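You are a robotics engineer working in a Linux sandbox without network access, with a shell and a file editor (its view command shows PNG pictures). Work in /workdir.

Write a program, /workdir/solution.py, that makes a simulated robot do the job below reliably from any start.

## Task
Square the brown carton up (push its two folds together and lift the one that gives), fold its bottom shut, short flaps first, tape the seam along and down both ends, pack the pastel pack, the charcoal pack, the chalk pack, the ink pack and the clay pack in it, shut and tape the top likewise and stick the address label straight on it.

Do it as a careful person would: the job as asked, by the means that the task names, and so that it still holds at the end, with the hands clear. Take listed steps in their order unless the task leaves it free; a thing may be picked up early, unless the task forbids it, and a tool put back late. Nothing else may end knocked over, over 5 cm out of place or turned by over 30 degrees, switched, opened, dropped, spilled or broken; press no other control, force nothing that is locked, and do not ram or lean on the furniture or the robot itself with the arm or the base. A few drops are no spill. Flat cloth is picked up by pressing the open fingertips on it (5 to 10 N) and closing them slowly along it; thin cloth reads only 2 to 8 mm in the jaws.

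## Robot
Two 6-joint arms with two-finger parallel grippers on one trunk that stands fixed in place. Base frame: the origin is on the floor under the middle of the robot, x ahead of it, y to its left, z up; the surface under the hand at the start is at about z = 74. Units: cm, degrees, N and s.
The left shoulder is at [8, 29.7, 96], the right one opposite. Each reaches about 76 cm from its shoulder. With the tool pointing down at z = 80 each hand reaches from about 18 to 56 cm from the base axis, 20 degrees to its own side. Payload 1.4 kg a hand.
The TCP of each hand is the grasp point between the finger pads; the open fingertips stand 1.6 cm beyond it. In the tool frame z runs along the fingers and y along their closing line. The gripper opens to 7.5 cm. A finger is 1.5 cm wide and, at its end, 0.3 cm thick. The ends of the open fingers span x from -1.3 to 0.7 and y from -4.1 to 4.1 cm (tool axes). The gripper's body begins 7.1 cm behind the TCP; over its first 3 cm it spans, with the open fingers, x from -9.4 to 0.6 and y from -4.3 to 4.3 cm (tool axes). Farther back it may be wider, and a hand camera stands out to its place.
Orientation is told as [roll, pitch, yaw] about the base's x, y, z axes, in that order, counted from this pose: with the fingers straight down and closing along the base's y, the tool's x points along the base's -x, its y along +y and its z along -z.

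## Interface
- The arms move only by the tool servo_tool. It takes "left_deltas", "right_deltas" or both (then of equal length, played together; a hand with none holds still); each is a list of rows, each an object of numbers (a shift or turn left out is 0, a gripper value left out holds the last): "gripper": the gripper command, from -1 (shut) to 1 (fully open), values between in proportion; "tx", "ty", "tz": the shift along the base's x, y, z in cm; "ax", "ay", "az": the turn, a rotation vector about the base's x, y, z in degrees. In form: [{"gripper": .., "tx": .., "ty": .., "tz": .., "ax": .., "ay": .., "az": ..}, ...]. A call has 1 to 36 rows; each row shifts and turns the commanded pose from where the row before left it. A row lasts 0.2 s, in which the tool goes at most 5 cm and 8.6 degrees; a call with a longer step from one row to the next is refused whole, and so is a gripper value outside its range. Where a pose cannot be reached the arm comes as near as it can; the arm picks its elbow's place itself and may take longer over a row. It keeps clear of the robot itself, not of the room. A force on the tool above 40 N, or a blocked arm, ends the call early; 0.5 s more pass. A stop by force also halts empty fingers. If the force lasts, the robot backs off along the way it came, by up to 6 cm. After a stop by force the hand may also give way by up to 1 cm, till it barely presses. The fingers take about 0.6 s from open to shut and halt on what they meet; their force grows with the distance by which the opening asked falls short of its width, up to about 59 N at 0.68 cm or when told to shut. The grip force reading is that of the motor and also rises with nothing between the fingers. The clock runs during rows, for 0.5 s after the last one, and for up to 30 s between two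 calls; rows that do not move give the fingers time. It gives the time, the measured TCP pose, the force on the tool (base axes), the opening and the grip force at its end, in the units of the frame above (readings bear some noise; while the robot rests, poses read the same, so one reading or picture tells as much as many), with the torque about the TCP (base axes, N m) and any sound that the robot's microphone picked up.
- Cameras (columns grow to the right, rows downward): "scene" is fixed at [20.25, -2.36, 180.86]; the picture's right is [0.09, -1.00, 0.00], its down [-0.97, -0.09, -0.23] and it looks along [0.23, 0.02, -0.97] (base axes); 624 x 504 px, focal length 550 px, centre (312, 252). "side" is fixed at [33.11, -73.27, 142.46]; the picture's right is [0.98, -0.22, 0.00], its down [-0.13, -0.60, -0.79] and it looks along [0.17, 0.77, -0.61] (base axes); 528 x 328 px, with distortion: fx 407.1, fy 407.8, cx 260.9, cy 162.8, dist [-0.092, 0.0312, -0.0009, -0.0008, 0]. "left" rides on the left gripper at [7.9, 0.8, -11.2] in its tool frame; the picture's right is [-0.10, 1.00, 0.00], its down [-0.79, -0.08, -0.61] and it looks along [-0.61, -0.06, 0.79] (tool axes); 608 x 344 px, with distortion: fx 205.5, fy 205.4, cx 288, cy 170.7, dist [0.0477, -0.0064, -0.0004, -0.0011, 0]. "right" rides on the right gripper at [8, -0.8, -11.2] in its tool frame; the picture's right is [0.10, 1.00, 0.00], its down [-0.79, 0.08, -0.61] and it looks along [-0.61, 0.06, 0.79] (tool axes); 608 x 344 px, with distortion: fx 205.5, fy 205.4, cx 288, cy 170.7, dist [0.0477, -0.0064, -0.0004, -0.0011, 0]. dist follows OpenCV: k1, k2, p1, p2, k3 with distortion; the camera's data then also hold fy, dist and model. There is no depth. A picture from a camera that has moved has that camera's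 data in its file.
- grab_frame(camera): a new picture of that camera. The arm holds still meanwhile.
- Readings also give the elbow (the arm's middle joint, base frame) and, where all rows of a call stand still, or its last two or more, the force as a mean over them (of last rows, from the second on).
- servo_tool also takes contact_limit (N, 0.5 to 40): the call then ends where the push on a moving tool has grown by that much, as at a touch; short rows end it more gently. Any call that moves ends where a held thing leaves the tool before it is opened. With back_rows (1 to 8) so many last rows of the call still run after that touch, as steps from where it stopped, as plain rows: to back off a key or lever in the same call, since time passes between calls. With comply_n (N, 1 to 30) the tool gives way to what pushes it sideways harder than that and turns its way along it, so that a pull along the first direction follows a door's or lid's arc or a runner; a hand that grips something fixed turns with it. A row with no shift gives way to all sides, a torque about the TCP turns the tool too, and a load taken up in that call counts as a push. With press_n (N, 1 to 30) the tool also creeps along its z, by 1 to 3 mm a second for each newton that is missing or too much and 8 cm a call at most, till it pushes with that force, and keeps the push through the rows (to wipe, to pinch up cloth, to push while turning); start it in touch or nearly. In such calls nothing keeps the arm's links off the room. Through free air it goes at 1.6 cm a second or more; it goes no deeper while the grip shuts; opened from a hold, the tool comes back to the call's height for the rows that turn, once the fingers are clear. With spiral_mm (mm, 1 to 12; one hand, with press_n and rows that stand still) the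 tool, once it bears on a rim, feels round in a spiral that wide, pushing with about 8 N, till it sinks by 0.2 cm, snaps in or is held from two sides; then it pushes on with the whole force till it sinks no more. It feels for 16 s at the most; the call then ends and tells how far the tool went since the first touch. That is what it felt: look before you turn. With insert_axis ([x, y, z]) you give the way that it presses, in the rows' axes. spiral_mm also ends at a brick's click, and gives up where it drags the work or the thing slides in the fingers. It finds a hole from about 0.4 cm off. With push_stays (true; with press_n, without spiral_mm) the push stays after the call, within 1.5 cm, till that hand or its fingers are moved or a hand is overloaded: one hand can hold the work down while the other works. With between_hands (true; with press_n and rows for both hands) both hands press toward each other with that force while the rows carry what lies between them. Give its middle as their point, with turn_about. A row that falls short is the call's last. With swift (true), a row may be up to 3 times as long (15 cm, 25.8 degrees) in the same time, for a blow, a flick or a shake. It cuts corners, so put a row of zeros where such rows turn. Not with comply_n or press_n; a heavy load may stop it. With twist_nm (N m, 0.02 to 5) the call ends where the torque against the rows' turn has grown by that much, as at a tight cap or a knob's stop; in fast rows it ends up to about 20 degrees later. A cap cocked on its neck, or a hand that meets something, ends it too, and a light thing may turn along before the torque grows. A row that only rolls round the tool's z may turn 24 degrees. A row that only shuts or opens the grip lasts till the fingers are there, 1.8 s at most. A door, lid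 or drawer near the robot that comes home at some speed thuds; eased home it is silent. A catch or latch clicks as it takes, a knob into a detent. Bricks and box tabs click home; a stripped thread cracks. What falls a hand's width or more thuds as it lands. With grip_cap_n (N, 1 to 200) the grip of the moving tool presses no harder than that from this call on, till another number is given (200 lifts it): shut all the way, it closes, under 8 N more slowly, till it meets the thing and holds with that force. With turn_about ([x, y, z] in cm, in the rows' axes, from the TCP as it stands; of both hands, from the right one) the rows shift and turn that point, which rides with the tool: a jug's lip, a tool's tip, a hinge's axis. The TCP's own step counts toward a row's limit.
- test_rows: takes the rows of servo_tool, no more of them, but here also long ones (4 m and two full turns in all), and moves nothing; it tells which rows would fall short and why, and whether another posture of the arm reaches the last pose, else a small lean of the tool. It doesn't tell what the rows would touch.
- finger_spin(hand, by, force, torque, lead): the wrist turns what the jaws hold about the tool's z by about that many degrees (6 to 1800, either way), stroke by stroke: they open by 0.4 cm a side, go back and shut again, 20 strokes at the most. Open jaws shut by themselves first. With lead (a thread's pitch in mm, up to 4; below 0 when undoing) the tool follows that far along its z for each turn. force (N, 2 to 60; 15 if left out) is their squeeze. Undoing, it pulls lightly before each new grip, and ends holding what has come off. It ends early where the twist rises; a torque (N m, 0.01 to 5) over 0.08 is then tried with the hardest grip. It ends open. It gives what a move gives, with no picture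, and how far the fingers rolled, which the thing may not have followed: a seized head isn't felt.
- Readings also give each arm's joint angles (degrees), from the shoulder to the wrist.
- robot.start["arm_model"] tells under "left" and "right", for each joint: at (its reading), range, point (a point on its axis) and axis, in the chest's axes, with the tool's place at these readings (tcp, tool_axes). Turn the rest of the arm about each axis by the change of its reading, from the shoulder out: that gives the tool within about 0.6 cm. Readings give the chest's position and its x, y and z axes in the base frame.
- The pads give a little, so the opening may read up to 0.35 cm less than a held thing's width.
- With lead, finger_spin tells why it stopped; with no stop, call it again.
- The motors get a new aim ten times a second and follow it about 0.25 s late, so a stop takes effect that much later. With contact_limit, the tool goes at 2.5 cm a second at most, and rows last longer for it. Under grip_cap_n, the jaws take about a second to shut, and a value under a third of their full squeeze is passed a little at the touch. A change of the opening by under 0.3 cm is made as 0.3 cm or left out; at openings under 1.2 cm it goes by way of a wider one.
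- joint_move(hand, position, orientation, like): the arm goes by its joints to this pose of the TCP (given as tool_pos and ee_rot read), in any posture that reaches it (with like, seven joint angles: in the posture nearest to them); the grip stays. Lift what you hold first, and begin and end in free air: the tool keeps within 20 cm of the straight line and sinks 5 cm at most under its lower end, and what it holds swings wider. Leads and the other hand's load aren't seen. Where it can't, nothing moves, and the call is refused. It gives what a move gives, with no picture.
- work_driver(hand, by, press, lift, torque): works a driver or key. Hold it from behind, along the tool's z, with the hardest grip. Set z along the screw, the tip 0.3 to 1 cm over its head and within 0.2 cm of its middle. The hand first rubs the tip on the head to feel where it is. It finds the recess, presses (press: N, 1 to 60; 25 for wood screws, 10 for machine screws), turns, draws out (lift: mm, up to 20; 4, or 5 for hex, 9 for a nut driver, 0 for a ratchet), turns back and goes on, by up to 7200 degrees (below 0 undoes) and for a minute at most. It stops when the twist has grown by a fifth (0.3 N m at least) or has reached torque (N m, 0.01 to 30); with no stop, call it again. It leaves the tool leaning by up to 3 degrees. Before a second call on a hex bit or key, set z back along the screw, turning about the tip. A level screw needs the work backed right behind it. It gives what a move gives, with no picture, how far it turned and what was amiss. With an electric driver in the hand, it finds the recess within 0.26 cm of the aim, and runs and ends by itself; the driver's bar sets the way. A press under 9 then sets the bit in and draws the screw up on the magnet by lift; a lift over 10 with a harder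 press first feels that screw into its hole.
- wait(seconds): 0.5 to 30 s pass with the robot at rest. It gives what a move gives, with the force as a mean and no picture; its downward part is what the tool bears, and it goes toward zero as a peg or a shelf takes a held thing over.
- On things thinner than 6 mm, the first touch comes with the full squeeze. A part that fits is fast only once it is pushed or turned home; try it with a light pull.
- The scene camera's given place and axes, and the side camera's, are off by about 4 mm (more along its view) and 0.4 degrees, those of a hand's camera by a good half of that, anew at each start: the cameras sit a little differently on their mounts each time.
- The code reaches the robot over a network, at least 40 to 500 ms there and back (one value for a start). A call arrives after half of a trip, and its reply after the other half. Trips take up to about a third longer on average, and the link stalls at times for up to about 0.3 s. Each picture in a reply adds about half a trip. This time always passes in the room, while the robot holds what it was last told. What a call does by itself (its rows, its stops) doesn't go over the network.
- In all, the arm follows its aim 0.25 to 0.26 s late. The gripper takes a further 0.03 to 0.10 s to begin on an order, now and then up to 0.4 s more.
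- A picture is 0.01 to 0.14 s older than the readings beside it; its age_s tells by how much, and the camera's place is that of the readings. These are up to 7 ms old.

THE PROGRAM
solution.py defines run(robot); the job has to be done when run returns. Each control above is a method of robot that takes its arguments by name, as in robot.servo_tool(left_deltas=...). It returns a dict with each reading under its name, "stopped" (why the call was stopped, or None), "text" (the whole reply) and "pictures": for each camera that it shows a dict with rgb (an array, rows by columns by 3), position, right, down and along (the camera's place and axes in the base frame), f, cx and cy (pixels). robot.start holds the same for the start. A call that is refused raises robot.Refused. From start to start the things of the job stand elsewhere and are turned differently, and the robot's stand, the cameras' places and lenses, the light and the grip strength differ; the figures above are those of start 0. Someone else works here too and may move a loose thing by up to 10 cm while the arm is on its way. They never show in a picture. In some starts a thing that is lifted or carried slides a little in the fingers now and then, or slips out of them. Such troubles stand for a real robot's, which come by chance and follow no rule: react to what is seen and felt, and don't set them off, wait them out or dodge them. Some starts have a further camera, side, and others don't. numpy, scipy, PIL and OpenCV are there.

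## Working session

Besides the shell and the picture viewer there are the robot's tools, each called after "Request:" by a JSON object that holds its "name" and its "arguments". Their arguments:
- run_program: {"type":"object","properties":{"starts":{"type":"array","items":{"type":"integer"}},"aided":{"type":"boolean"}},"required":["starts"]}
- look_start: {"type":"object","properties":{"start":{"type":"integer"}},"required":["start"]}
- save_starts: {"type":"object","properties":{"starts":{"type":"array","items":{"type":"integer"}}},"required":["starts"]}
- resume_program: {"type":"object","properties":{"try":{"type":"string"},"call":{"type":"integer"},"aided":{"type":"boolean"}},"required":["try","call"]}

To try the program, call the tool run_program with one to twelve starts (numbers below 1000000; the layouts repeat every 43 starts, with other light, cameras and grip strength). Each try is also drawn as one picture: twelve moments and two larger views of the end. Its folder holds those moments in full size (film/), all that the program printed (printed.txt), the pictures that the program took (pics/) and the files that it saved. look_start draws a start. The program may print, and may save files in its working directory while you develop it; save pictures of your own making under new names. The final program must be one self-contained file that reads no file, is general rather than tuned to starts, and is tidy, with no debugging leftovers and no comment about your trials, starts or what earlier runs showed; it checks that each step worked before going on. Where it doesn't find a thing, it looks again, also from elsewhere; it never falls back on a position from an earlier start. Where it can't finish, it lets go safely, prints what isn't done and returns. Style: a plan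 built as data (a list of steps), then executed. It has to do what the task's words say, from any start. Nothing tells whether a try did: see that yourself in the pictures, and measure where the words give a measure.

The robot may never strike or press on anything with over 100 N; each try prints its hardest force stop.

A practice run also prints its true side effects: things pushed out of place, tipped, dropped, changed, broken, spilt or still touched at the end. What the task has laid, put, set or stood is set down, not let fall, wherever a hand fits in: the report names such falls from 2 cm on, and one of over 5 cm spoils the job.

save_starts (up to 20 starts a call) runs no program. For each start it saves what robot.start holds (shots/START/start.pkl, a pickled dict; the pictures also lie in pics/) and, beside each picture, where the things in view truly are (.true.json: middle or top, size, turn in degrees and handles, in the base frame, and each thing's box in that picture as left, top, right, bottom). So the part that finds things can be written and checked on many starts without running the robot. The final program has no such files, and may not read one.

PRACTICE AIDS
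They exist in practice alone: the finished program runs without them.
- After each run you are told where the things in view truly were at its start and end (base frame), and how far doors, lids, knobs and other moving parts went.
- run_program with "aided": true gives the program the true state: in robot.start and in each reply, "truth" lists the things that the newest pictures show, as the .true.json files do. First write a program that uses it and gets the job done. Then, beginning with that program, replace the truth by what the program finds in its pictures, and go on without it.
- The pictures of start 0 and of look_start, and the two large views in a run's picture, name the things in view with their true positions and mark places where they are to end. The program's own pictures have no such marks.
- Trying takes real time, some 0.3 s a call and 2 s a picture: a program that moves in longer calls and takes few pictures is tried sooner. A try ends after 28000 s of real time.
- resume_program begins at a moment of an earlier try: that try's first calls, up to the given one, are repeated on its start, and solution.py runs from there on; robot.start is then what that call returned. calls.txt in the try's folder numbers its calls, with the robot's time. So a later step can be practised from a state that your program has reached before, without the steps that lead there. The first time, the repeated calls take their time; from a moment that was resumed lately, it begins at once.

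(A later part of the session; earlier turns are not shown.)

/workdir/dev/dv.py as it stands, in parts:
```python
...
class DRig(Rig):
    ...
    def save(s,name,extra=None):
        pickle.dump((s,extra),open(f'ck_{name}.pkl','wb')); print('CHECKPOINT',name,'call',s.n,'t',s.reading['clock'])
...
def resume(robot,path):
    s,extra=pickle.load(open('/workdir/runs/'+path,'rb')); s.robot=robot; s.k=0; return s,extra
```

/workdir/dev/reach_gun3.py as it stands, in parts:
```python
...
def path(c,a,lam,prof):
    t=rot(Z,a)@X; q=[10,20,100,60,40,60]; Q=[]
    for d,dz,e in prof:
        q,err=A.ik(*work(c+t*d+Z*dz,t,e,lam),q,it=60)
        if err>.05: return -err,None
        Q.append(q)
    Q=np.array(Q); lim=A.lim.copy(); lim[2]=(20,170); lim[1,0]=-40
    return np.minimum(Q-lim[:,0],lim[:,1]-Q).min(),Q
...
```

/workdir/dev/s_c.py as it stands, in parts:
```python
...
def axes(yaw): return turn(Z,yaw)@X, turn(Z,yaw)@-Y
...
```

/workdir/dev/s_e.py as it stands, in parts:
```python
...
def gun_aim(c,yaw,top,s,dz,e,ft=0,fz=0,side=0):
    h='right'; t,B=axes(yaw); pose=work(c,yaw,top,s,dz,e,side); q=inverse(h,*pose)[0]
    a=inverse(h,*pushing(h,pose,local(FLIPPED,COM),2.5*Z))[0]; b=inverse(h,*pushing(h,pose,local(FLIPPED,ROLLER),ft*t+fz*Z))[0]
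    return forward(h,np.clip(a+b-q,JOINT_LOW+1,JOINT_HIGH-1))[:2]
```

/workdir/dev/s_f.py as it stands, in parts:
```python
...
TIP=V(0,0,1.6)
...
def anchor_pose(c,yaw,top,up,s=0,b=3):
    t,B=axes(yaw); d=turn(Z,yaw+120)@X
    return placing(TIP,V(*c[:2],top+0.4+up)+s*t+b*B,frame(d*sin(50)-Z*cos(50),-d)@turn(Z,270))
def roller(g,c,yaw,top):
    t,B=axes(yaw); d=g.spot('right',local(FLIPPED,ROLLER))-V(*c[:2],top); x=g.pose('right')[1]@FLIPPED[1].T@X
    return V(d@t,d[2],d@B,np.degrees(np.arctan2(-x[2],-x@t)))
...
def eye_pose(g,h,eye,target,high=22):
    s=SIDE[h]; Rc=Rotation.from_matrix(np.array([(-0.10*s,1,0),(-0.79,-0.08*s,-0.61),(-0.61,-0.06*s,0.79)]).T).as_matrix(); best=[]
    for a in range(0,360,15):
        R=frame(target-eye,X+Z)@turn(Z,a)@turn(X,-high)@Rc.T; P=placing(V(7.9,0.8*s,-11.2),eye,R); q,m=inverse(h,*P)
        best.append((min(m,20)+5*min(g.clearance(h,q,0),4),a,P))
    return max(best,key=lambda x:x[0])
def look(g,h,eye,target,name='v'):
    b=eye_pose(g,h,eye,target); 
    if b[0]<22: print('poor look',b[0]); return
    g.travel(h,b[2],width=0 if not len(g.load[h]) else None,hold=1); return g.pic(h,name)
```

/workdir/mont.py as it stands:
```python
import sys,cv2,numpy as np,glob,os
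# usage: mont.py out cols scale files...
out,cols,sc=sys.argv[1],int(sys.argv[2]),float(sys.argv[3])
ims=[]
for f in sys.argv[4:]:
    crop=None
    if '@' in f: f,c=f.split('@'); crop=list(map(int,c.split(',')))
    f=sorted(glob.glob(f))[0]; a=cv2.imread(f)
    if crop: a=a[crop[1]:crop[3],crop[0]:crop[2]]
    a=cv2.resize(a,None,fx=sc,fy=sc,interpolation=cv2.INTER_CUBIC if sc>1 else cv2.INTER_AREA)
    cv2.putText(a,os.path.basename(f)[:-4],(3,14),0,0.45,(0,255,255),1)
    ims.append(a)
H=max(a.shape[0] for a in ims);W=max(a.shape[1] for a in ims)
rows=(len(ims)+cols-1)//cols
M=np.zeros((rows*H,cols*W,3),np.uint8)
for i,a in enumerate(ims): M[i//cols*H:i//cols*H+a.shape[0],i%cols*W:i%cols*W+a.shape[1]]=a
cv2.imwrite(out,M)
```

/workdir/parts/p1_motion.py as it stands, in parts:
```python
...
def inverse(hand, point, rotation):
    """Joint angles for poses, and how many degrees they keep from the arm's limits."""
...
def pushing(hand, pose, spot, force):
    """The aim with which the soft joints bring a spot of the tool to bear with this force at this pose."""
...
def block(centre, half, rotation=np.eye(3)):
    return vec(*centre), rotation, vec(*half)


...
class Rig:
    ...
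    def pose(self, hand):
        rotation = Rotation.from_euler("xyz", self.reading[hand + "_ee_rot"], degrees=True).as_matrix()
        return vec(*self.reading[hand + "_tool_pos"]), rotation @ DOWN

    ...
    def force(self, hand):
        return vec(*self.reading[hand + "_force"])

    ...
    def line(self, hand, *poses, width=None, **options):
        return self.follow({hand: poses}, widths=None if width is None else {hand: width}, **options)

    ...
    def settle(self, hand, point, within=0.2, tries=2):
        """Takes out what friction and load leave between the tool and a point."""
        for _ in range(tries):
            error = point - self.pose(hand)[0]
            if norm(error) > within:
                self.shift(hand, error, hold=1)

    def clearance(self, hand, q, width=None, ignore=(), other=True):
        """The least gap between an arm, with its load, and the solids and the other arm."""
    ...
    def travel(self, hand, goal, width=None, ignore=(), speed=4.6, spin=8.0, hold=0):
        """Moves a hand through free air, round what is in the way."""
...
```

View /workdir/v/a.png

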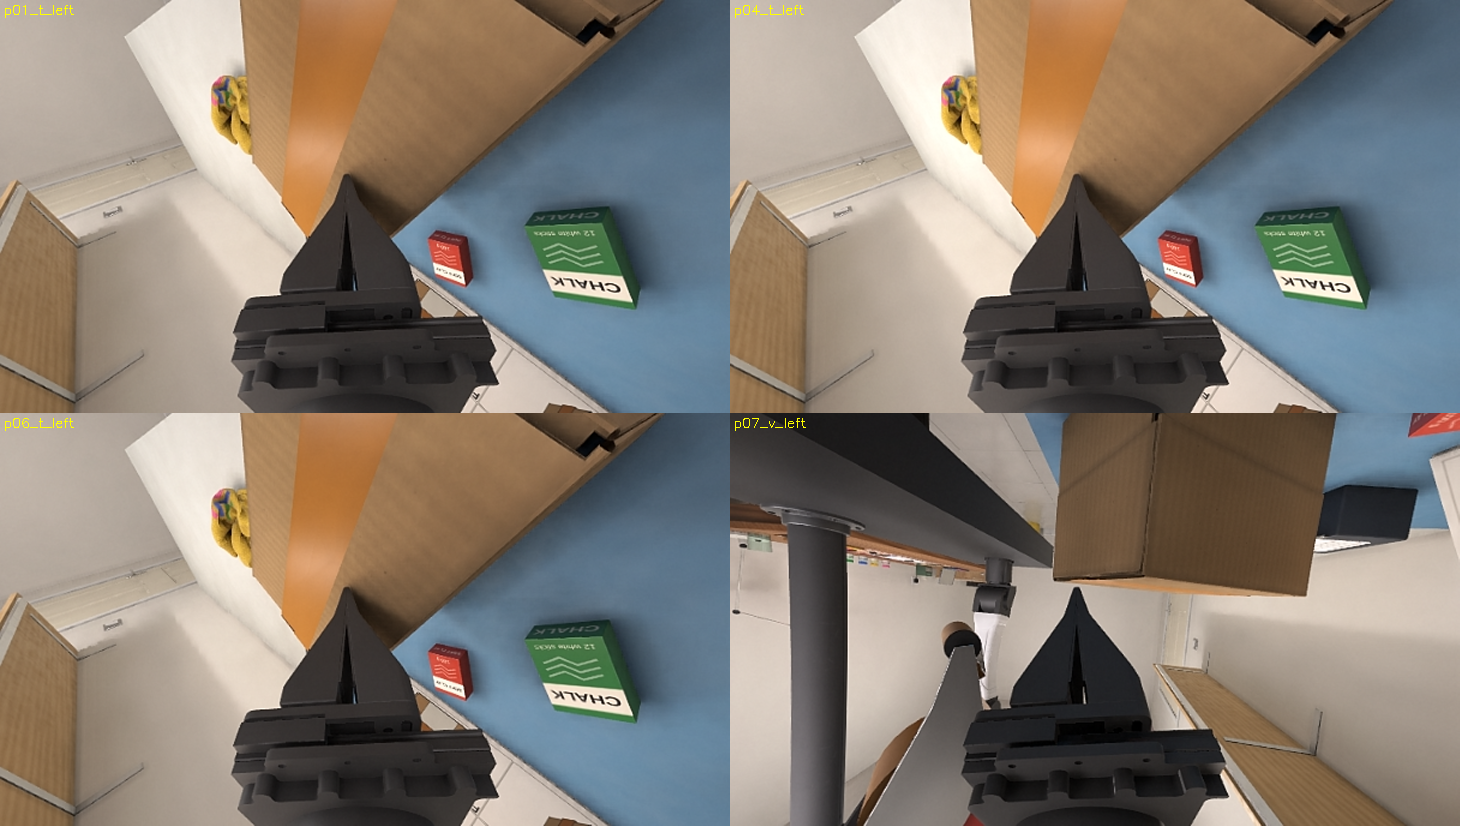

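```bash
cd /workdir && cat > solution.py <<'E'
import sys; sys.path.insert(0,'/workdir/dev')
from s_f import *
def run(robot):
    g,(c,yaw)=resume(robot,'054_start39/ck_anch.pkl'); top=91.85; t,B=axes(yaw); h='right'
    def go(*pts,pic=False,speed=0.8):
        g.line(h,*[gun_aim(c,yaw,top,*p,side=0.5) for p in pts],speed=speed,spin=4); r=roller(g,c,yaw,top)
        print('want',pts[-1],'got',r.round(1),'F',(g.force(h)@t).round(1),g.force(h)[2],'cl %.1f'%g.clearance(h,inverse(h,*g.pose(h))[0],ignore=('carton',)),end=' '); g.box('')
        if pic: g.pic('left','t')
    go((9,1.2,36,0,-3)); go((11,1.2,34,-1,-3)); go((12,0.6,33,-3,-2)); go((12.6,-1,33,-7,0)); go((12.6,-3,33,-8,0)); go((12.6,-5,33,-8,0))
    g.save('down',(c,yaw))
    for e in (38,43,48,53,58,63): go((12.6,-5,e,-8,0))
    go((14,-5,60,0,0)); go((17,-3,60,0,0)); go((19,7,55,0,0))
    g.line('left',anchor_pose(c,yaw,top,0),anchor_pose(c,yaw,top,5,b=8),speed=2)
    C=V(*c[:2],88); look(g,'left',C+t*22+B*21+Z*6,C+t*12)
E
```

```text
(no output)
```

Request:
{"name": "resume_program", "arguments": {"try": "054_start39", "call": 224, "aided": true}}

```text
start 39: the program ran to its end; ended at 345 s after 33 calls; force stops 0; side effects: parcel gun is still touched; picture: runs/055_start39/film.png
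truly, at the start (base frame, cm): brown carton middle [33.1, 3.2, 74.2], turned -80.0 degrees; pastel pack middle [41.2, 26.0, 75.2], turned -178.0 degrees; brown carton inside top [28.7, 2.5, 81.8], turned -80.0 degrees; charcoal pack middle [30.7, 37.0, 75.1], turned 94.0 degrees; chalk pack middle [55.1, 13.8, 75.4], turned -60.0 degrees; ink pack middle [63.8, 33.4, 76.0], turned -92.0 degrees; clay pack middle [63.3, 2.5, 75.2], turned -75.0 degrees; address label middle [68.5, -21.7, 81.5], turned -100.0 degrees; brown carton front bottom flap middle [24.3, 1.8, 74.2], turned to 0.0 degrees (shut 90.0, open 0.0); brown carton left bottom flap middle [24.1, 5.3, 74.8], turned to 0.0 degrees (shut 90.0, open 0.0); brown carton back bottom flap middle [26.8, -13.0, 75.1], turned to 0.0 degrees (shut 90.0, open 0.0); brown carton left wall middle [32.5, 6.7, 74.8], turned to 2.0 degrees (shut 90.0, open 0.0); brown carton back wall middle [35.6, -11.5, 75.1], turned to 178.0 degrees (shut 90.0, open 0.0); brown carton right bottom flap middle [27.8, -16.4, 74.4], turned to -0.0 degrees (shut 90.0, open 0.0); brown carton right wall middle [36.2, -15.0, 74.4], turned to 2.0 degrees (shut 90.0, open 0.0); brown carton front top flap middle [41.8, 4.7, 74.2], turned to 0.0 degrees (shut 90.0, open 0.0)
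truly, at the end (base frame, cm): brown carton middle [36.2, -6.7, 86.6], turned -34.0 degrees; pastel pack middle [41.2, 26.0, 75.2], turned -178.0 degrees; brown carton inside top [40.6, -0.3, 91.1], turned -34.0 degrees; charcoal pack middle [30.7, 37.0, 75.1], turned 94.0 degrees; chalk pack middle [55.1, 13.8, 75.4], turned -60.0 degrees; ink pack middle [63.8, 33.4, 76.0], turned -92.0 degrees; clay pack middle [63.3, 2.5, 75.2], turned -75.0 degrees; address label middle [68.5, -21.7, 81.5], turned -100.0 degrees; red tape gun middle [20.1, 12.9, 112.5], turned -38.0 degrees; brown carton left wall middle [31.6, 5.8, 86.6], turned to 87.6 degrees (shut 90.0, open 0.0); brown carton left bottom flap middle [34.6, 3.5, 90.9], turned to 95.7 degrees (shut 90.0, open 0.0); brown carton back bottom flap middle [43.3, 2.5, 91.7], turned to 90.4 degrees (shut 90.0, open 0.0); brown carton back wall middle [45.4, 5.6, 86.6], turned to 92.4 degrees (shut 90.0, open 0.0); brown carton left top flap middle [31.6, 5.8, 78.2], turned to -0.0 degrees (shut 90.0, open 0.0); brown carton front bottom flap middle [38.4, -3.5, 91.7], turned to 90.4 degrees (shut 90.0, open 0.0); brown carton back top flap middle [45.4, 5.6, 77.8], turned to 1.1 degrees (shut 90.0, open 0.0)
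truly, parts that move: brown carton front bottom flap turns from 90 (shut) to 0 (open) degrees: 0 at the start, 0 to 90.4 on the way, 90.4 at the end; brown carton left bottom flap turns from 90 (shut) to 0 (open) degrees: 0 at the start, 0 to 95.7 on the way, 95.7 at the end; brown carton back bottom flap turns from 90 (shut) to 0 (open) degrees: 0 at the start, 0 to 90.4 on the way, 90.4 at the end; brown carton left wall turns from 90 (shut) to 0 (open) degrees: 2 at the start, 2 to 87.6 on the way, 87.6 at the end; brown carton back wall turns from 90 (shut) to 0 (open) degrees: 178 at the start, 92.4 to 178 on the way, 92.4 at the end; brown carton right bottom flap turns from 90 (shut) to 0 (open) degrees: -0 at the start, -0 to 91.6 on the way, 91.6 at the end; brown carton right wall turns from 90 (shut) to 0 (open) degrees: 2 at the start, 2 to 87.6 on the way, 87.6 at the end; brown carton front top flap turns from 90 (shut) to 0 (open) degrees: 0 at the start, 0 to 0 on the way, 0 at the end
lb96 rb92 F [ 0.  1. 18.] [ 1. -5. -6.]
want (12, 0.6, 33, -3, -2) got [11.1 -1.4 -0.9 33. ] F -2.1 -5.4 cl 0.6  c [40.8 -0.4 86.6] yaw 146.0 axis [[0.0, 0.0, 1.0]] shear 87.6 bb90 fb90 lb96 rb92 F [-1.  1. 19.] [ 0. -3. -5.]
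want (12.6, -1, 33, -7, 0) got [10.7 -1.1 -0.9 31.4] F 2.4 -4.1 cl 0.6  c [40.8 -0.4 86.6] yaw 146.0 axis [[0.0, 0.0, 1.0]] shear 87.6 bb90 fb90 lb96 rb92 F [-1. -0. 18.] [-2.  1. -4.]
want (12.6, -3, 33, -8, 0) got [10.7 -2.1 -0.6 31. ] F 5.3 -2.4 cl 0.5  c [40.8 -0.4 86.6] yaw 146.0 axis [[0.0, 0.0, 1.0]] shear 87.6 bb90 fb90 lb96 rb92 F [-1.  2. 18.] [-4.  4. -2.]
want (12.6, -5, 33, -8, 0) got [10.7 -4.1 -0.5 31.1] F 5.4 -2.1 cl 0.9  c [40.8 -0.4 86.6] yaw 146.0 axis [[0.0, 0.0, 1.0]] shear 87.6 bb90 fb90 lb96 rb92 F [-0.  1. 18.] [-4.  3. -2.]
CHECKPOINT down call 236 t 322.5
want (12.6, -5, 38, -8, 0) got [10.6 -4.7 -0.8 33.6] F 7.0 -4.4 cl 0.9  c [40.8 -0.4 86.6] yaw 146.0 axis [[0.0, 0.0, 1.0]] shear 87.6 bb90 fb90 lb96 rb92 F [-1.  1. 18.] [-4.  6. -4.]
want (12.6, -5, 43, -8, 0) got [10.5 -4.7 -0.8 38.6] F 7.8 -3.7 cl 0.5  c [40.8 -0.5 86.6] yaw 146.0 axis [[0.0, 0.0, 1.0]] shear 87.6 bb90 fb90 lb96 rb92 F [-1.  1. 19.] [-6.  5. -4.]
   SOUND [241] heard: snap
want (12.6, -5, 48, -8, 0) got [10.4 -4.8 -0.6 43.4] F 7.3 -3.7 cl 0.0  c [40.8 -0.5 86.6] yaw 146.0 axis [[0.0, 0.0, 1.0]] shear 87.6 bb90 fb90 lb96 rb92 F [-2.  1. 19.] [-5.  6. -4.]
want (12.6, -5, 53, -8, 0) got [10.5 -4.9 -0.7 47.8] F 9.2 -3.3 cl 0.0  c [40.8 -0.5 86.6] yaw 146.0 axis [[0.0, 0.0, 1.0]] shear 87.6 bb90 fb90 lb96 rb92 F [-1.  2. 18.] [-7.  6. -3.]
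want (12.6, -5, 58, -8, 0) got [10.7 -4.9 -0.7 53.3] F 9.3 -2.5 cl 0.0  c [40.8 -0.5 86.6] yaw 146.0 axis [[0.0, 0.0, 1.0]] shear 87.6 bb90 fb90 lb96 rb92 F [-0.  2. 18.] [-8.  4. -2.]
want (12.6, -5, 63, -8, 0) got [10.8 -5.  -0.3 58.8] F 9.4 -2.8 cl -0.1  c [40.8 -0.5 86.6] yaw 146.0 axis [[0.0, 0.0, 1.0]] shear 87.6 bb90 fb90 lb96 rb92 F [-0.  1. 18.] [-7.  7. -3.]
want (14, -5, 60, 0, 0) got [13.5 -5.8 -0.9 59.5] F -1.7 -6.0 cl 0.4  c [40.8 -0.5 86.6] yaw 146.0 axis [[0.0, 0.0, 1.0]] shear 87.6 bb90 fb90 lb96 rb92 F [-1.  0. 19.] [-0. -3. -6.]
want (17, -3, 60, 0, 0) got [17.3 -3.7  0.1 60.5] F -2.5 -5.7 cl 0.4  c [40.8 -0.5 86.6] yaw 146.0 axis [[0.0, 0.0, 1.0]] shear 87.6 bb90 fb90 lb96 rb92 F [-2.  2. 19.] [ 0. -4. -6.]
want (19, 7, 55, 0, 0) got [19.8  6.2  0.3 57. ] F -3.4 -7.1 cl 2.0  c [40.8 -0.5 86.6] yaw 146.0 axis [[0.0, 0.0, 1.0]] shear 87.6 bb90 fb90 lb96 rb92 F [-0.  2. 19.] [ 2. -4. -7.]
```

```bash
cd /workdir && R=runs/055_start39; head -6 $R/printed.txt | cut -c1-110; python mont.py v/a.png 2 1.0 $R/p01_v_left.png
```

```text
want (9, 1.2, 36, 0, -3) got [11.1 -1.5  0.4 40.8] F 0.6 -2.5 cl -0.8  c [40.8 -0.4 86.6] yaw 146.0 axis [[0.0
want (11, 1.2, 34, -1, -3) got [11.2 -1.7 -0.4 36.3] F -3.3 -5.5 cl 0.1  c [40.8 -0.4 86.6] yaw 146.0 axis [[0
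want (12, 0.6, 33, -3, -2) got [11.1 -1.4 -0.9 33. ] F -2.1 -5.4 cl 0.6  c [40.8 -0.4 86.6] yaw 146.0 axis [[0
want (12.6, -1, 33, -7, 0) got [10.7 -1.1 -0.9 31.4] F 2.4 -4.1 cl 0.6  c [40.8 -0.4 86.6] yaw 146.0 axis [[0.
want (12.6, -3, 33, -8, 0) got [10.7 -2.1 -0.6 31. ] F 5.3 -2.4 cl 0.5  c [40.8 -0.4 86.6] yaw 146.0 axis [[0.
want (12.6, -5, 33, -8, 0) got [10.7 -4.1 -0.5 31.1] F 5.4 -2.1 cl 0.9  c [40.8 -0.4 86.6] yaw 146.0 axis [[0.
```

View /workdir/v/a.png

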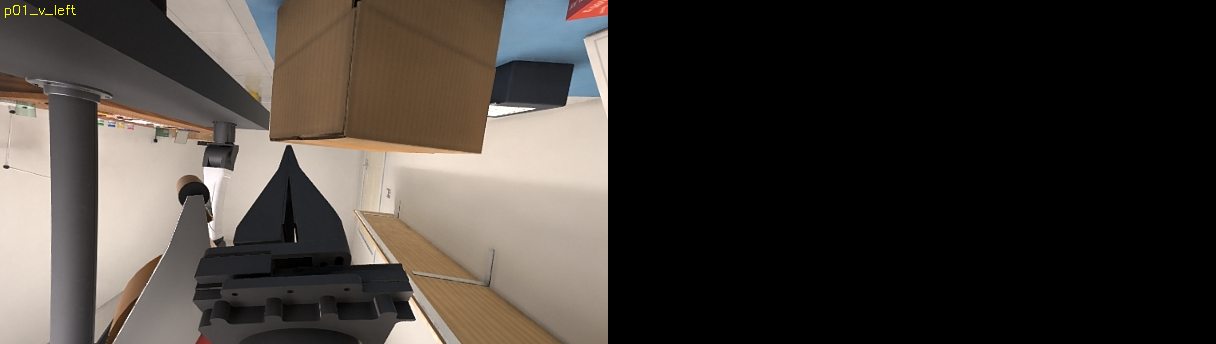

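```bash
cd /workdir && cat > solution.py <<'E'
import sys; sys.path.insert(0,'/workdir/dev')
from s_f import *
def run(robot):
    g,(c,yaw)=resume(robot,'055_start39/ck_down.pkl'); top=91.85; t,B=axes(yaw); h='right'
    def go(*pts,pic=False,speed=0.8):
        g.line(h,*[gun_aim(c,yaw,top,*p,side=0.5) for p in pts],speed=speed,spin=4); r=roller(g,c,yaw,top)
        print('want',pts[-1],'got',r.round(1),'F',(g.force(h)@t).round(1),g.force(h)[2]); g.box(None)
        if pic: g.pic('left','t')
    def view():
        g.line('left',anchor_pose(c,yaw,top,0),anchor_pose(c,yaw,top,5,b=8),speed=2)
        C=V(*c[:2],88); look(g,'left',C+t*19+B*23+Z*6,C+t*12)
    def anchor():
        P=anchor_pose(c,yaw,top,3); g.travel('left',P,hold=1); g.settle('left',P[0],0.3,1)
        g.line('left',anchor_pose(c,yaw,top,0),pushing('left',anchor_pose(c,yaw,top,0),TIP,-25*Z),speed=1.5)
    go((13,-4,33,0,0)); view(); anchor()
    go((12.6,-1,33,0,0)); go((12.6,-1,33,-13,0)); go((12.6,-3,33,-13,0)); go((12.6,-5,33,-13,0)); go((13,-4,33,0,0)); view()
E
```

```text
(no output)
```

Request:
{"name": "resume_program", "arguments": {"try": "055_start39", "call": 236, "aided": true}}

```text
start 39: the program crashed; ended at 359 s after 20 calls; force stops 0; side effects: parcel gun is still touched; picture: runs/056_start39/film.png
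truly, at the start (base frame, cm): brown carton middle [33.1, 3.2, 74.2], turned -80.0 degrees; pastel pack middle [41.2, 26.0, 75.2], turned -178.0 degrees; brown carton inside top [28.7, 2.5, 81.8], turned -80.0 degrees; charcoal pack middle [30.7, 37.0, 75.1], turned 94.0 degrees; chalk pack middle [55.1, 13.8, 75.4], turned -60.0 degrees; ink pack middle [63.8, 33.4, 76.0], turned -92.0 degrees; clay pack middle [63.3, 2.5, 75.2], turned -75.0 degrees; address label middle [68.5, -21.7, 81.5], turned -100.0 degrees; brown carton front bottom flap middle [24.3, 1.8, 74.2], turned to 0.0 degrees (shut 90.0, open 0.0); brown carton left bottom flap middle [24.1, 5.3, 74.8], turned to 0.0 degrees (shut 90.0, open 0.0); brown carton back bottom flap middle [26.8, -13.0, 75.1], turned to 0.0 degrees (shut 90.0, open 0.0); brown carton left wall middle [32.5, 6.7, 74.8], turned to 2.0 degrees (shut 90.0, open 0.0); brown carton back wall middle [35.6, -11.5, 75.1], turned to 178.0 degrees (shut 90.0, open 0.0); brown carton right bottom flap middle [27.8, -16.4, 74.4], turned to -0.0 degrees (shut 90.0, open 0.0); brown carton right wall middle [36.2, -15.0, 74.4], turned to 2.0 degrees (shut 90.0, open 0.0); brown carton front top flap middle [41.8, 4.7, 74.2], turned to 0.0 degrees (shut 90.0, open 0.0)
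truly, at the end (base frame, cm): brown carton middle [36.2, -6.8, 86.6], turned -34.0 degrees; pastel pack middle [41.2, 26.0, 75.2], turned -178.0 degrees; brown carton inside top [40.5, -0.4, 91.1], turned -34.0 degrees; charcoal pack middle [30.7, 37.0, 75.1], turned 94.0 degrees; chalk pack middle [55.1, 13.8, 75.4], turned -60.0 degrees; ink pack middle [63.8, 33.4, 76.0], turned -92.0 degrees; clay pack middle [63.3, 2.5, 75.2], turned -75.0 degrees; address label middle [68.5, -21.7, 81.5], turned -100.0 degrees; red tape gun middle [21.4, 11.3, 98.8], turned -39.0 degrees; brown carton left wall middle [31.5, 5.7, 86.6], turned to 87.6 degrees (shut 90.0, open 0.0); brown carton left bottom flap middle [34.6, 3.5, 90.9], turned to 95.7 degrees (shut 90.0, open 0.0); brown carton back wall middle [45.4, 5.6, 86.6], turned to 92.4 degrees (shut 90.0, open 0.0); brown carton back bottom flap middle [43.2, 2.4, 91.7], turned to 90.4 degrees (shut 90.0, open 0.0); brown carton left top flap middle [31.5, 5.7, 78.2], turned to -0.0 degrees (shut 90.0, open 0.0); brown carton back top flap middle [45.3, 5.6, 77.8], turned to 0.4 degrees (shut 90.0, open 0.0); brown carton front bottom flap middle [38.3, -3.6, 91.7], turned to 90.4 degrees (shut 90.0, open 0.0)
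truly, parts that move: brown carton front bottom flap turns from 90 (shut) to 0 (open) degrees: 0 at the start, 0 to 90.4 on the way, 90.4 at the end; brown carton left bottom flap turns from 90 (shut) to 0 (open) degrees: 0 at the start, 0 to 95.7 on the way, 95.7 at the end; brown carton back bottom flap turns from 90 (shut) to 0 (open) degrees: 0 at the start, 0 to 90.4 on the way, 90.4 at the end; brown carton left wall turns from 90 (shut) to 0 (open) degrees: 2 at the start, 2 to 87.6 on the way, 87.6 at the end; brown carton back wall turns from 90 (shut) to 0 (open) degrees: 178 at the start, 92.4 to 178 on the way, 92.4 at the end; brown carton right bottom flap turns from 90 (shut) to 0 (open) degrees: -0 at the start, -0 to 91.6 on the way, 91.6 at the end; brown carton right wall turns from 90 (shut) to 0 (open) degrees: 2 at the start, 2 to 87.6 on the way, 87.6 at the end; brown carton front top flap turns from 90 (shut) to 0 (open) degrees: 0 at the start, 0 to 0 on the way, 0 at the end
want (13, -4, 33, 0, 0) got [12.  -4.5 -0.5 32.2] F -2.1 -4.6
want (12.6, -1, 33, 0, 0) got [12.4 -2.9 -0.  32.5] F -0.1 -6.4
want (12.6, -1, 33, -13, 0) got [10.4 -1.7 -1.3 28.2] F 9.6 -5.9
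want (12.6, -3, 33, -13, 0) got [10.4 -2.1 -1.1 28.6] F 11.3 -3.2
want (12.6, -5, 33, -13, 0) got [10.4 -3.4 -1.  28.9] F 9.9 -2.8
want (13, -4, 33, 0, 0) got [11.9 -4.3 -0.6 31.8] F -2.5 -4.8
   !! [256] stopped in row 12 (left hand): the arm was blocked; the commanded pose is now the measured one
Traceback (most recent call last):
  File "solution.py", line 16, in run
    go((12.6,-1,33,0,0)); go((12.6,-1,33,-13,0)); go((12.6,-3,33,-13,0)); go((12.6,-5,33,-13,0)); go((13,-4,33,0,0)); view()
                                                                                                                      ~~~~^^
  File "solution.py", line 11, in view
    C=V(*c[:2],88); look(g,'left',C+t*19+B*23+Z*6,C+t*12)
                    ~~~~^^^^^^^^^^^^^^^^^^^^^^^^^^^^^^^^^
  File "/workdir/dev/s_f.py", line 47, in look
    g.travel(h,b[2],width=0 if not len(g.load[h]) else None,hold=1); return g.pic(h,name)
    ~~~~~~~~^^^^^^^^^^^^^^^^^^^^^^^^^^^^^^^^^^^^^^^^^^^^^^^^^^^^^^^
  File "/workdir/parts/p1_motion.py", line 233, in travel
    raise Failed(f"the {hand} arm was stopped on its way: {stop}")
dv.Failed: the left arm was stopped on its way: stopped in row 12 (left hand): the arm was blocked; the commanded pose is now the measured one
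```

```bash
cd /workdir && R=runs/056_start39; python mont.py v/a.png 2 2.2 $R/p01_v_left.png@140,0,440,200 $R/p02_v_left.png@140,0,440,200
```

```text
Traceback (most recent call last):
  File "/workdir/mont.py", line 8, in <module>
    f=sorted(glob.glob(f))[0]; a=cv2.imread(f)
      ~~~~~~~~~~~~~~~~~~~~^^^
IndexError: list index out of range
```

View /workdir/v/a.png

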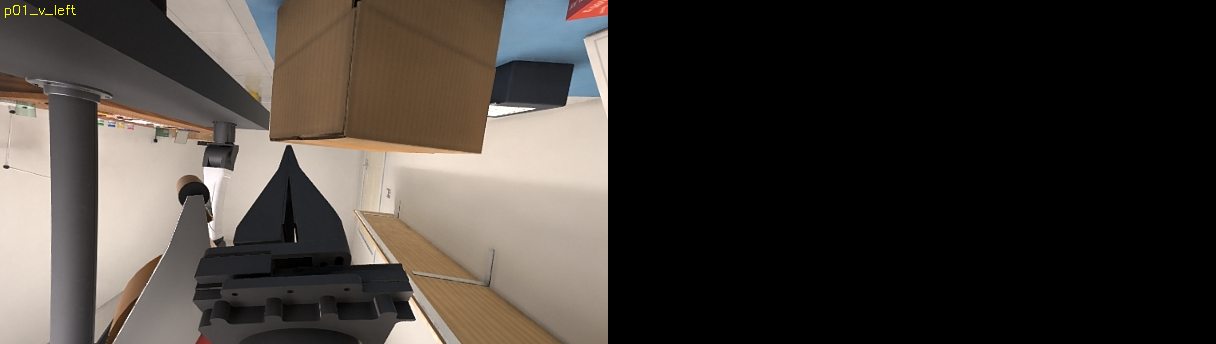

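```bash
cd /workdir && R=runs/056_start39; ls $R/*.png; python mont.py v/a.png 2 2.2 $R/p01_v_left.png@140,0,440,200 $(ls $R/film/* | tail -1)@150,150,450,400
```

```text
runs/056_start39/film.png
runs/056_start39/p01_v_left.png
```

View /workdir/v/a.png

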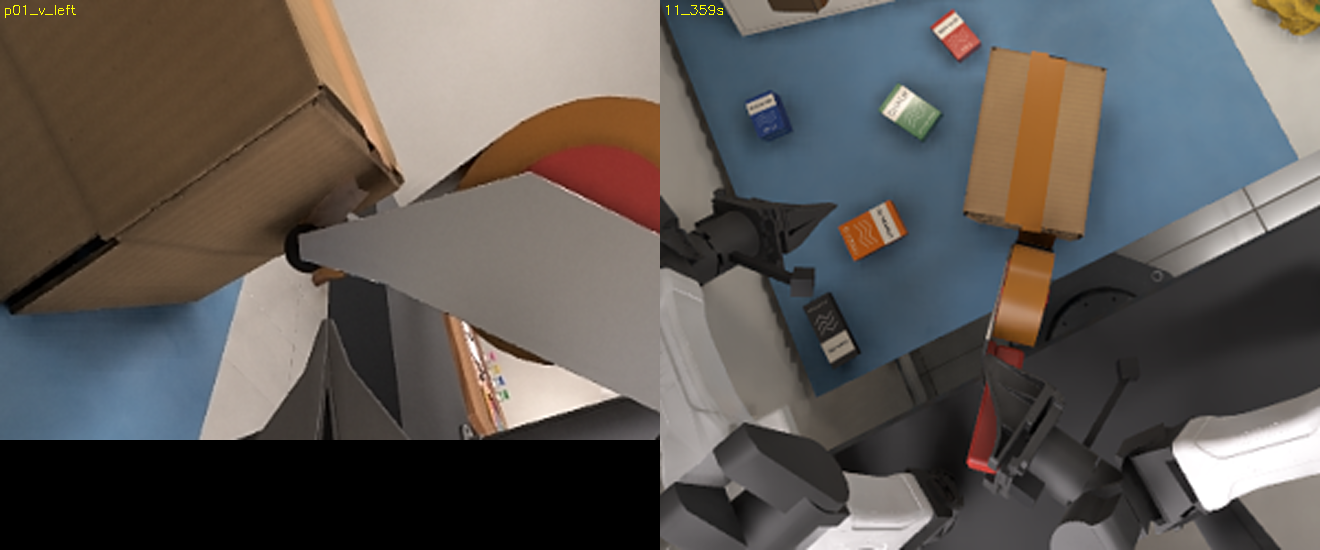

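```bash
cd /workdir && tail -8 runs/056_start39/calls.txt; cat > solution.py <<'E'
import sys; sys.path.insert(0,'/workdir/dev')
from s_f import *
def run(robot):
    g,(c,yaw)=resume(robot,'055_start39/ck_down.pkl'); top=91.85; t,B=axes(yaw); h='right'
    g.reading=robot.start; g.n=255; g.aim={'left':anchor_pose(c,yaw,top,5,b=8),'right':gun_aim(c,yaw,top,13,-4,33,0,0,side=0.5)}
    g.solids['wall']=block((50,54,120),(80,10,60))
    C=V(*c[:2],88); b=eye_pose(g,'left',C+t*19+B*23+Z*6,C+t*12); g.line('left',b[2],hold=1); g.pic('left','v'); g.pic('side')
E
```

```text
249 348.3 s servo_tool
250 348.4 s grab_frame
251 349.7 s servo_tool
252 349.8 s grab_frame
253 352.7 s servo_tool
254 352.8 s grab_frame
255 355.7 s servo_tool
256 358.8 s servo_tool
```

Request:
{"name": "resume_program", "arguments": {"try": "056_start39", "call": 255, "aided": true}}

```text
start 39: the program ran to its end; ended at 362 s after 3 calls; force stops 0; side effects: parcel gun is still touched; picture: runs/057_start39/film.png
truly, at the start (base frame, cm): brown carton middle [33.1, 3.2, 74.2], turned -80.0 degrees; pastel pack middle [41.2, 26.0, 75.2], turned -178.0 degrees; brown carton inside top [28.7, 2.5, 81.8], turned -80.0 degrees; charcoal pack middle [30.7, 37.0, 75.1], turned 94.0 degrees; chalk pack middle [55.1, 13.8, 75.4], turned -60.0 degrees; ink pack middle [63.8, 33.4, 76.0], turned -92.0 degrees; clay pack middle [63.3, 2.5, 75.2], turned -75.0 degrees; address label middle [68.5, -21.7, 81.5], turned -100.0 degrees; brown carton front bottom flap middle [24.3, 1.8, 74.2], turned to 0.0 degrees (shut 90.0, open 0.0); brown carton left bottom flap middle [24.1, 5.3, 74.8], turned to 0.0 degrees (shut 90.0, open 0.0); brown carton back bottom flap middle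 [26.8, -13.0, 75.1], turned to 0.0 degrees (shut 90.0, open 0.0); brown carton left wall middle [32.5, 6.7, 74.8], turned to 2.0 degrees (shut 90.0, open 0.0); brown carton back wall middle [35.6, -11.5, 75.1], turned to 178.0 degrees (shut 90.0, open 0.0); brown carton right bottom flap middle [27.8, -16.4, 74.4], turned to -0.0 degrees (shut 90.0, open 0.0); brown carton right wall middle [36.2, -15.0, 74.4], turned to 2.0 degrees (shut 90.0, open 0.0); brown carton front top flap middle [41.8, 4.7, 74.2], turned to 0.0 degrees (shut 90.0, open 0.0)
truly, at the end (base frame, cm): brown carton middle [36.2, -6.8, 86.6], turned -34.0 degrees; pastel pack middle [41.2, 26.0, 75.2], turned -178.0 degrees; brown carton inside top [40.5, -0.4, 91.1], turned -34.0 degrees; charcoal pack middle [30.7, 37.0, 75.1], turned 94.0 degrees; chalk pack middle [55.1, 13.8, 75.4], turned -60.0 degrees; ink pack middle [63.8, 33.4, 76.0], turned -92.0 degrees; clay pack middle [63.3, 2.5, 75.2], turned -75.0 degrees; address label middle [68.5, -21.7, 81.5], turned -100.0 degrees; red tape gun middle [21.6, 11.0, 99.2], turned -39.0 degrees; brown carton left wall middle [31.5, 5.7, 86.6], turned to 87.6 degrees (shut 90.0, open 0.0); brown carton left bottom flap middle [34.6, 3.5, 90.9], turned to 95.7 degrees (shut 90.0, open 0.0); brown carton left top flap middle [31.5, 5.7, 78.2], turned to -0.0 degrees (shut 90.0, open 0.0); brown carton back wall middle [45.4, 5.6, 86.6], turned to 92.4 degrees (shut 90.0, open 0.0); brown carton back bottom flap middle [43.2, 2.4, 91.7], turned to 90.4 degrees (shut 90.0, open 0.0); brown carton back top flap middle [45.3, 5.6, 77.8], turned to 0.4 degrees (shut 90.0, open 0.0); brown carton front bottom flap middle [38.3, -3.6, 91.7], turned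 to 90.4 degrees (shut 90.0, open 0.0)
truly, parts that move: brown carton front bottom flap turns from 90 (shut) to 0 (open) degrees: 0 at the start, 0 to 90.4 on the way, 90.4 at the end; brown carton left bottom flap turns from 90 (shut) to 0 (open) degrees: 0 at the start, 0 to 95.7 on the way, 95.7 at the end; brown carton back bottom flap turns from 90 (shut) to 0 (open) degrees: 0 at the start, 0 to 90.4 on the way, 90.4 at the end; brown carton left wall turns from 90 (shut) to 0 (open) degrees: 2 at the start, 2 to 87.6 on the way, 87.6 at the end; brown carton back wall turns from 90 (shut) to 0 (open) degrees: 178 at the start, 92.4 to 178 on the way, 92.4 at the end; brown carton right bottom flap turns from 90 (shut) to 0 (open) degrees: -0 at the start, -0 to 91.6 on the way, 91.6 at the end; brown carton right wall turns from 90 (shut) to 0 (open) degrees: 2 at the start, 2 to 87.6 on the way, 87.6 at the end; brown carton front top flap turns from 90 (shut) to 0 (open) degrees: 0 at the start, 0 to 2.1 on the way, 2.1 at the end
```

```bash
cd /workdir && R=runs/057_start39; rm v/a.png; python mont.py v/a.png 2 4 $R/p01_v_left.png@220,20,380,160 runs/056_start39/p01_v_left.png@220,20,380,160
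```

```text
(no output)
```

View /workdir/v/a.png

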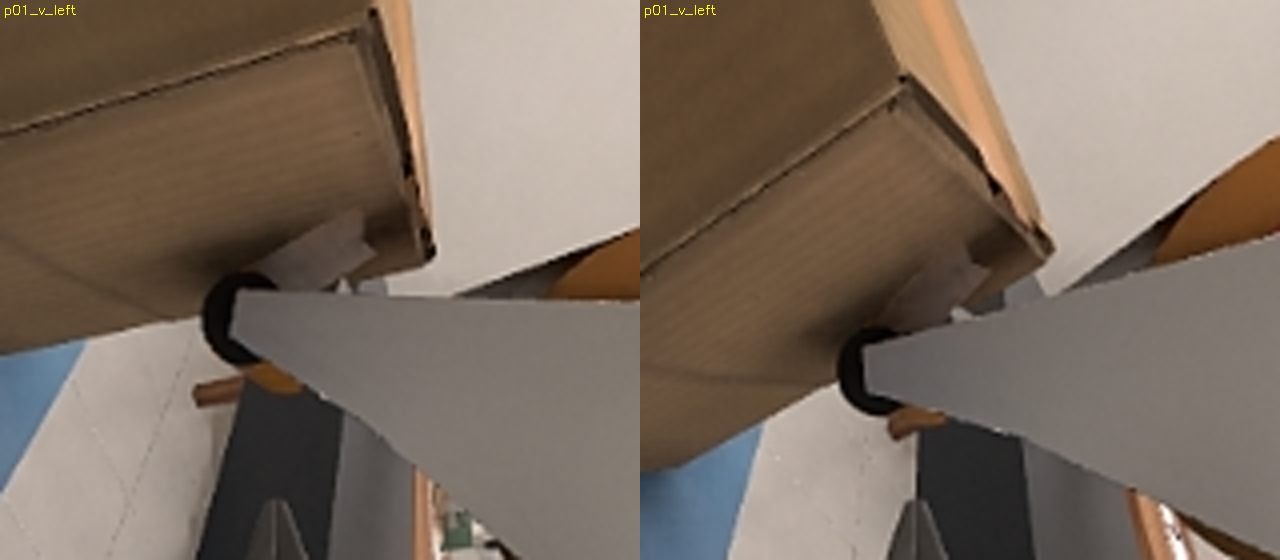

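```bash
cd /workdir && python - <<'E'
import cv2,numpy as np
ims=[]
for f,b in (('055_start39/p01_v_left.png',(250,20,390,160)),('054_start39/p07_v_left.png',(250,20,390,160)),('057_start39/p01_v_left.png',(230,0,370,140))):
    a=cv2.imread('runs/'+f)[b[1]:b[3],b[0]:b[2]].astype(np.float32)
    a=cv2.resize(a,None,fx=3.6,fy=3.6,interpolation=cv2.INTER_CUBIC); m=np.median(a.reshape(-1,3),0) if 0 else np.array([45,68,92.])
    ims.append(np.clip((a-m)*3.5+128,0,255).astype(np.uint8))
cv2.imwrite('v/a.png',np.hstack(ims))
E
```

```text
(no output)
```

View /workdir/v/a.png

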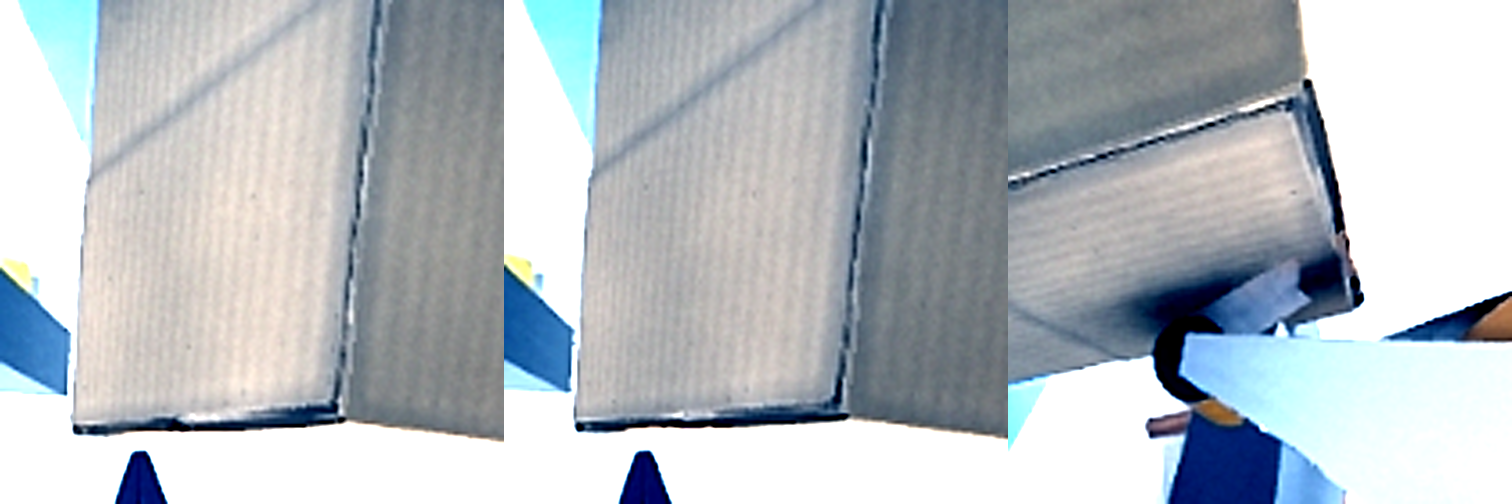

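```bash
cd /workdir && cat > solution.py <<'E'
import sys; sys.path.insert(0,'/workdir/dev')
from s_f import *
def run(robot):
    g,(c,yaw)=resume(robot,'055_start39/ck_down.pkl'); top=91.85; t,B=axes(yaw); h='right'
    g.solids['wall']=block((50,54,120),(80,10,60))
    def go(*pts,pic=False,speed=0.8):
        g.line(h,*[gun_aim(c,yaw,top,*p,side=0.5) for p in pts],speed=speed,spin=4); r=roller(g,c,yaw,top)
        print('want',pts[-1],'got',r.round(1),'F',(g.force(h)@t).round(1),g.force(h)[2]); return r
    for dz in np.arange(-1,5,0.6):
        r=go((12.6,dz,33,-7,0))
        if r[0]<10.3 or r[1]>1.3: break
    go((12.6,-2,33,-7,0)); go((12.6,-5,33,-7,0)); go((12.6,-5,55,-7,0)); go((17,-3,60,0,0),(19,7,55,0,0))
    g.line('left',anchor_pose(c,yaw,top,0),anchor_pose(c,yaw,top,5,b=8),speed=2)
    C=V(*c[:2],88); b=eye_pose(g,'left',C+t*22+B*21+Z*6,C+t*12); g.line('left',b[2],hold=1); g.pic('left','v')
E
```

```text
(no output)
```

Request:
{"name": "resume_program", "arguments": {"try": "055_start39", "call": 236, "aided": true}}

```text
start 39: the program ran to its end; ended at 347 s after 14 calls; force stops 0; side effects: parcel gun is still touched; picture: runs/058_start39/film.png
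truly, at the start (base frame, cm): brown carton middle [33.1, 3.2, 74.2], turned -80.0 degrees; pastel pack middle [41.2, 26.0, 75.2], turned -178.0 degrees; brown carton inside top [28.7, 2.5, 81.8], turned -80.0 degrees; charcoal pack middle [30.7, 37.0, 75.1], turned 94.0 degrees; chalk pack middle [55.1, 13.8, 75.4], turned -60.0 degrees; ink pack middle [63.8, 33.4, 76.0], turned -92.0 degrees; clay pack middle [63.3, 2.5, 75.2], turned -75.0 degrees; address label middle [68.5, -21.7, 81.5], turned -100.0 degrees; brown carton front bottom flap middle [24.3, 1.8, 74.2], turned to 0.0 degrees (shut 90.0, open 0.0); brown carton left bottom flap middle [24.1, 5.3, 74.8], turned to 0.0 degrees (shut 90.0, open 0.0); brown carton back bottom flap middle [26.8, -13.0, 75.1], turned to 0.0 degrees (shut 90.0, open 0.0); brown carton left wall middle [32.5, 6.7, 74.8], turned to 2.0 degrees (shut 90.0, open 0.0); brown carton back wall middle [35.6, -11.5, 75.1], turned to 178.0 degrees (shut 90.0, open 0.0); brown carton right bottom flap middle [27.8, -16.4, 74.4], turned to -0.0 degrees (shut 90.0, open 0.0); brown carton right wall middle [36.2, -15.0, 74.4], turned to 2.0 degrees (shut 90.0, open 0.0); brown carton front top flap middle [41.8, 4.7, 74.2], turned to 0.0 degrees (shut 90.0, open 0.0)
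truly, at the end (base frame, cm): brown carton middle [36.3, -6.7, 86.6], turned -34.0 degrees; pastel pack middle [41.2, 26.0, 75.2], turned -178.0 degrees; brown carton inside top [40.6, -0.4, 91.1], turned -34.0 degrees; charcoal pack middle [30.7, 37.0, 75.1], turned 94.0 degrees; chalk pack middle [55.1, 13.8, 75.4], turned -60.0 degrees; ink pack middle [63.8, 33.4, 76.0], turned -92.0 degrees; clay pack middle [63.3, 2.5, 75.2], turned -75.0 degrees; address label middle [68.5, -21.7, 81.5], turned -100.0 degrees; red tape gun middle [20.3, 12.8, 112.5], turned -39.0 degrees; brown carton left wall middle [31.6, 5.7, 86.6], turned to 87.6 degrees (shut 90.0, open 0.0); brown carton left bottom flap middle [34.7, 3.5, 90.9], turned to 95.7 degrees (shut 90.0, open 0.0); brown carton back bottom flap middle [43.3, 2.5, 91.7], turned to 90.4 degrees (shut 90.0, open 0.0); brown carton back wall middle [45.4, 5.6, 86.6], turned to 92.4 degrees (shut 90.0, open 0.0); brown carton left top flap middle [31.6, 5.7, 78.2], turned to -0.0 degrees (shut 90.0, open 0.0); brown carton front bottom flap middle [38.4, -3.6, 91.7], turned to 90.4 degrees (shut 90.0, open 0.0); brown carton back top flap middle [45.4, 5.6, 77.8], turned to 1.0 degrees (shut 90.0, open 0.0)
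truly, parts that move: brown carton front bottom flap turns from 90 (shut) to 0 (open) degrees: 0 at the start, 0 to 90.4 on the way, 90.4 at the end; brown carton left bottom flap turns from 90 (shut) to 0 (open) degrees: 0 at the start, 0 to 95.7 on the way, 95.7 at the end; brown carton back bottom flap turns from 90 (shut) to 0 (open) degrees: 0 at the start, 0 to 90.4 on the way, 90.4 at the end; brown carton left wall turns from 90 (shut) to 0 (open) degrees: 2 at the start, 2 to 87.6 on the way, 87.6 at the end; brown carton back wall turns from 90 (shut) to 0 (open) degrees: 178 at the start, 92.4 to 178 on the way, 92.4 at the end; brown carton right bottom flap turns from 90 (shut) to 0 (open) degrees: -0 at the start, -0 to 91.6 on the way, 91.6 at the end; brown carton right wall turns from 90 (shut) to 0 (open) degrees: 2 at the start, 2 to 87.6 on the way, 87.6 at the end; brown carton front top flap turns from 90 (shut) to 0 (open) degrees: 0 at the start, 0 to 0 on the way, 0 at the end
want (12.6, np.float64(-1.0), 33, -7, 0) got [10.7 -2.5 -0.7 30.2] F 4.2 -6.3
want (12.6, np.float64(-0.4), 33, -7, 0) got [10.7 -2.1 -0.7 29.9] F 3.4 -7.3
want (12.6, np.float64(0.19999999999999996), 33, -7, 0) got [10.7 -1.4 -0.8 29.9] F 3.7 -5.8
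want (12.6, np.float64(0.7999999999999998), 33, -7, 0) got [10.7 -0.8 -0.8 29.9] F 3.9 -5.6
want (12.6, np.float64(1.4), 33, -7, 0) got [10.7 -0.2 -0.8 29.8] F 3.5 -6.2
want (12.6, np.float64(2.0), 33, -7, 0) got [10.7  0.4 -0.8 29.6] F 3.5 -5.3
want (12.6, np.float64(2.5999999999999996), 33, -7, 0) got [ 7.6  2.7 -3.1 23.4] F -1.0 -6.3
want (12.6, -2, 33, -7, 0) got [ 7.   1.7 -3.4 22.6] F 0.8 0.1
want (12.6, -5, 33, -7, 0) got [ 5.6  1.5 -4.6 17.6] F 0.6 4.3
want (12.6, -5, 55, -7, 0) got [ 1.8  1.1 -4.2 35.6] F 0.8 3.9
   SOUND [247] heard: snap
want (19, 7, 55, 0, 0) got [19.5  6.1  0.3 56.9] F -2.8 -6.3
```

```bash
cd /workdir && R=runs/058_start39; rm v/a.png; python mont.py v/a.png 2 2 $R/p01_v_left.png@180,0,480,200 $(ls $R/film/* | tail -1)@200,150,450,350
```

```text
(no output)
```

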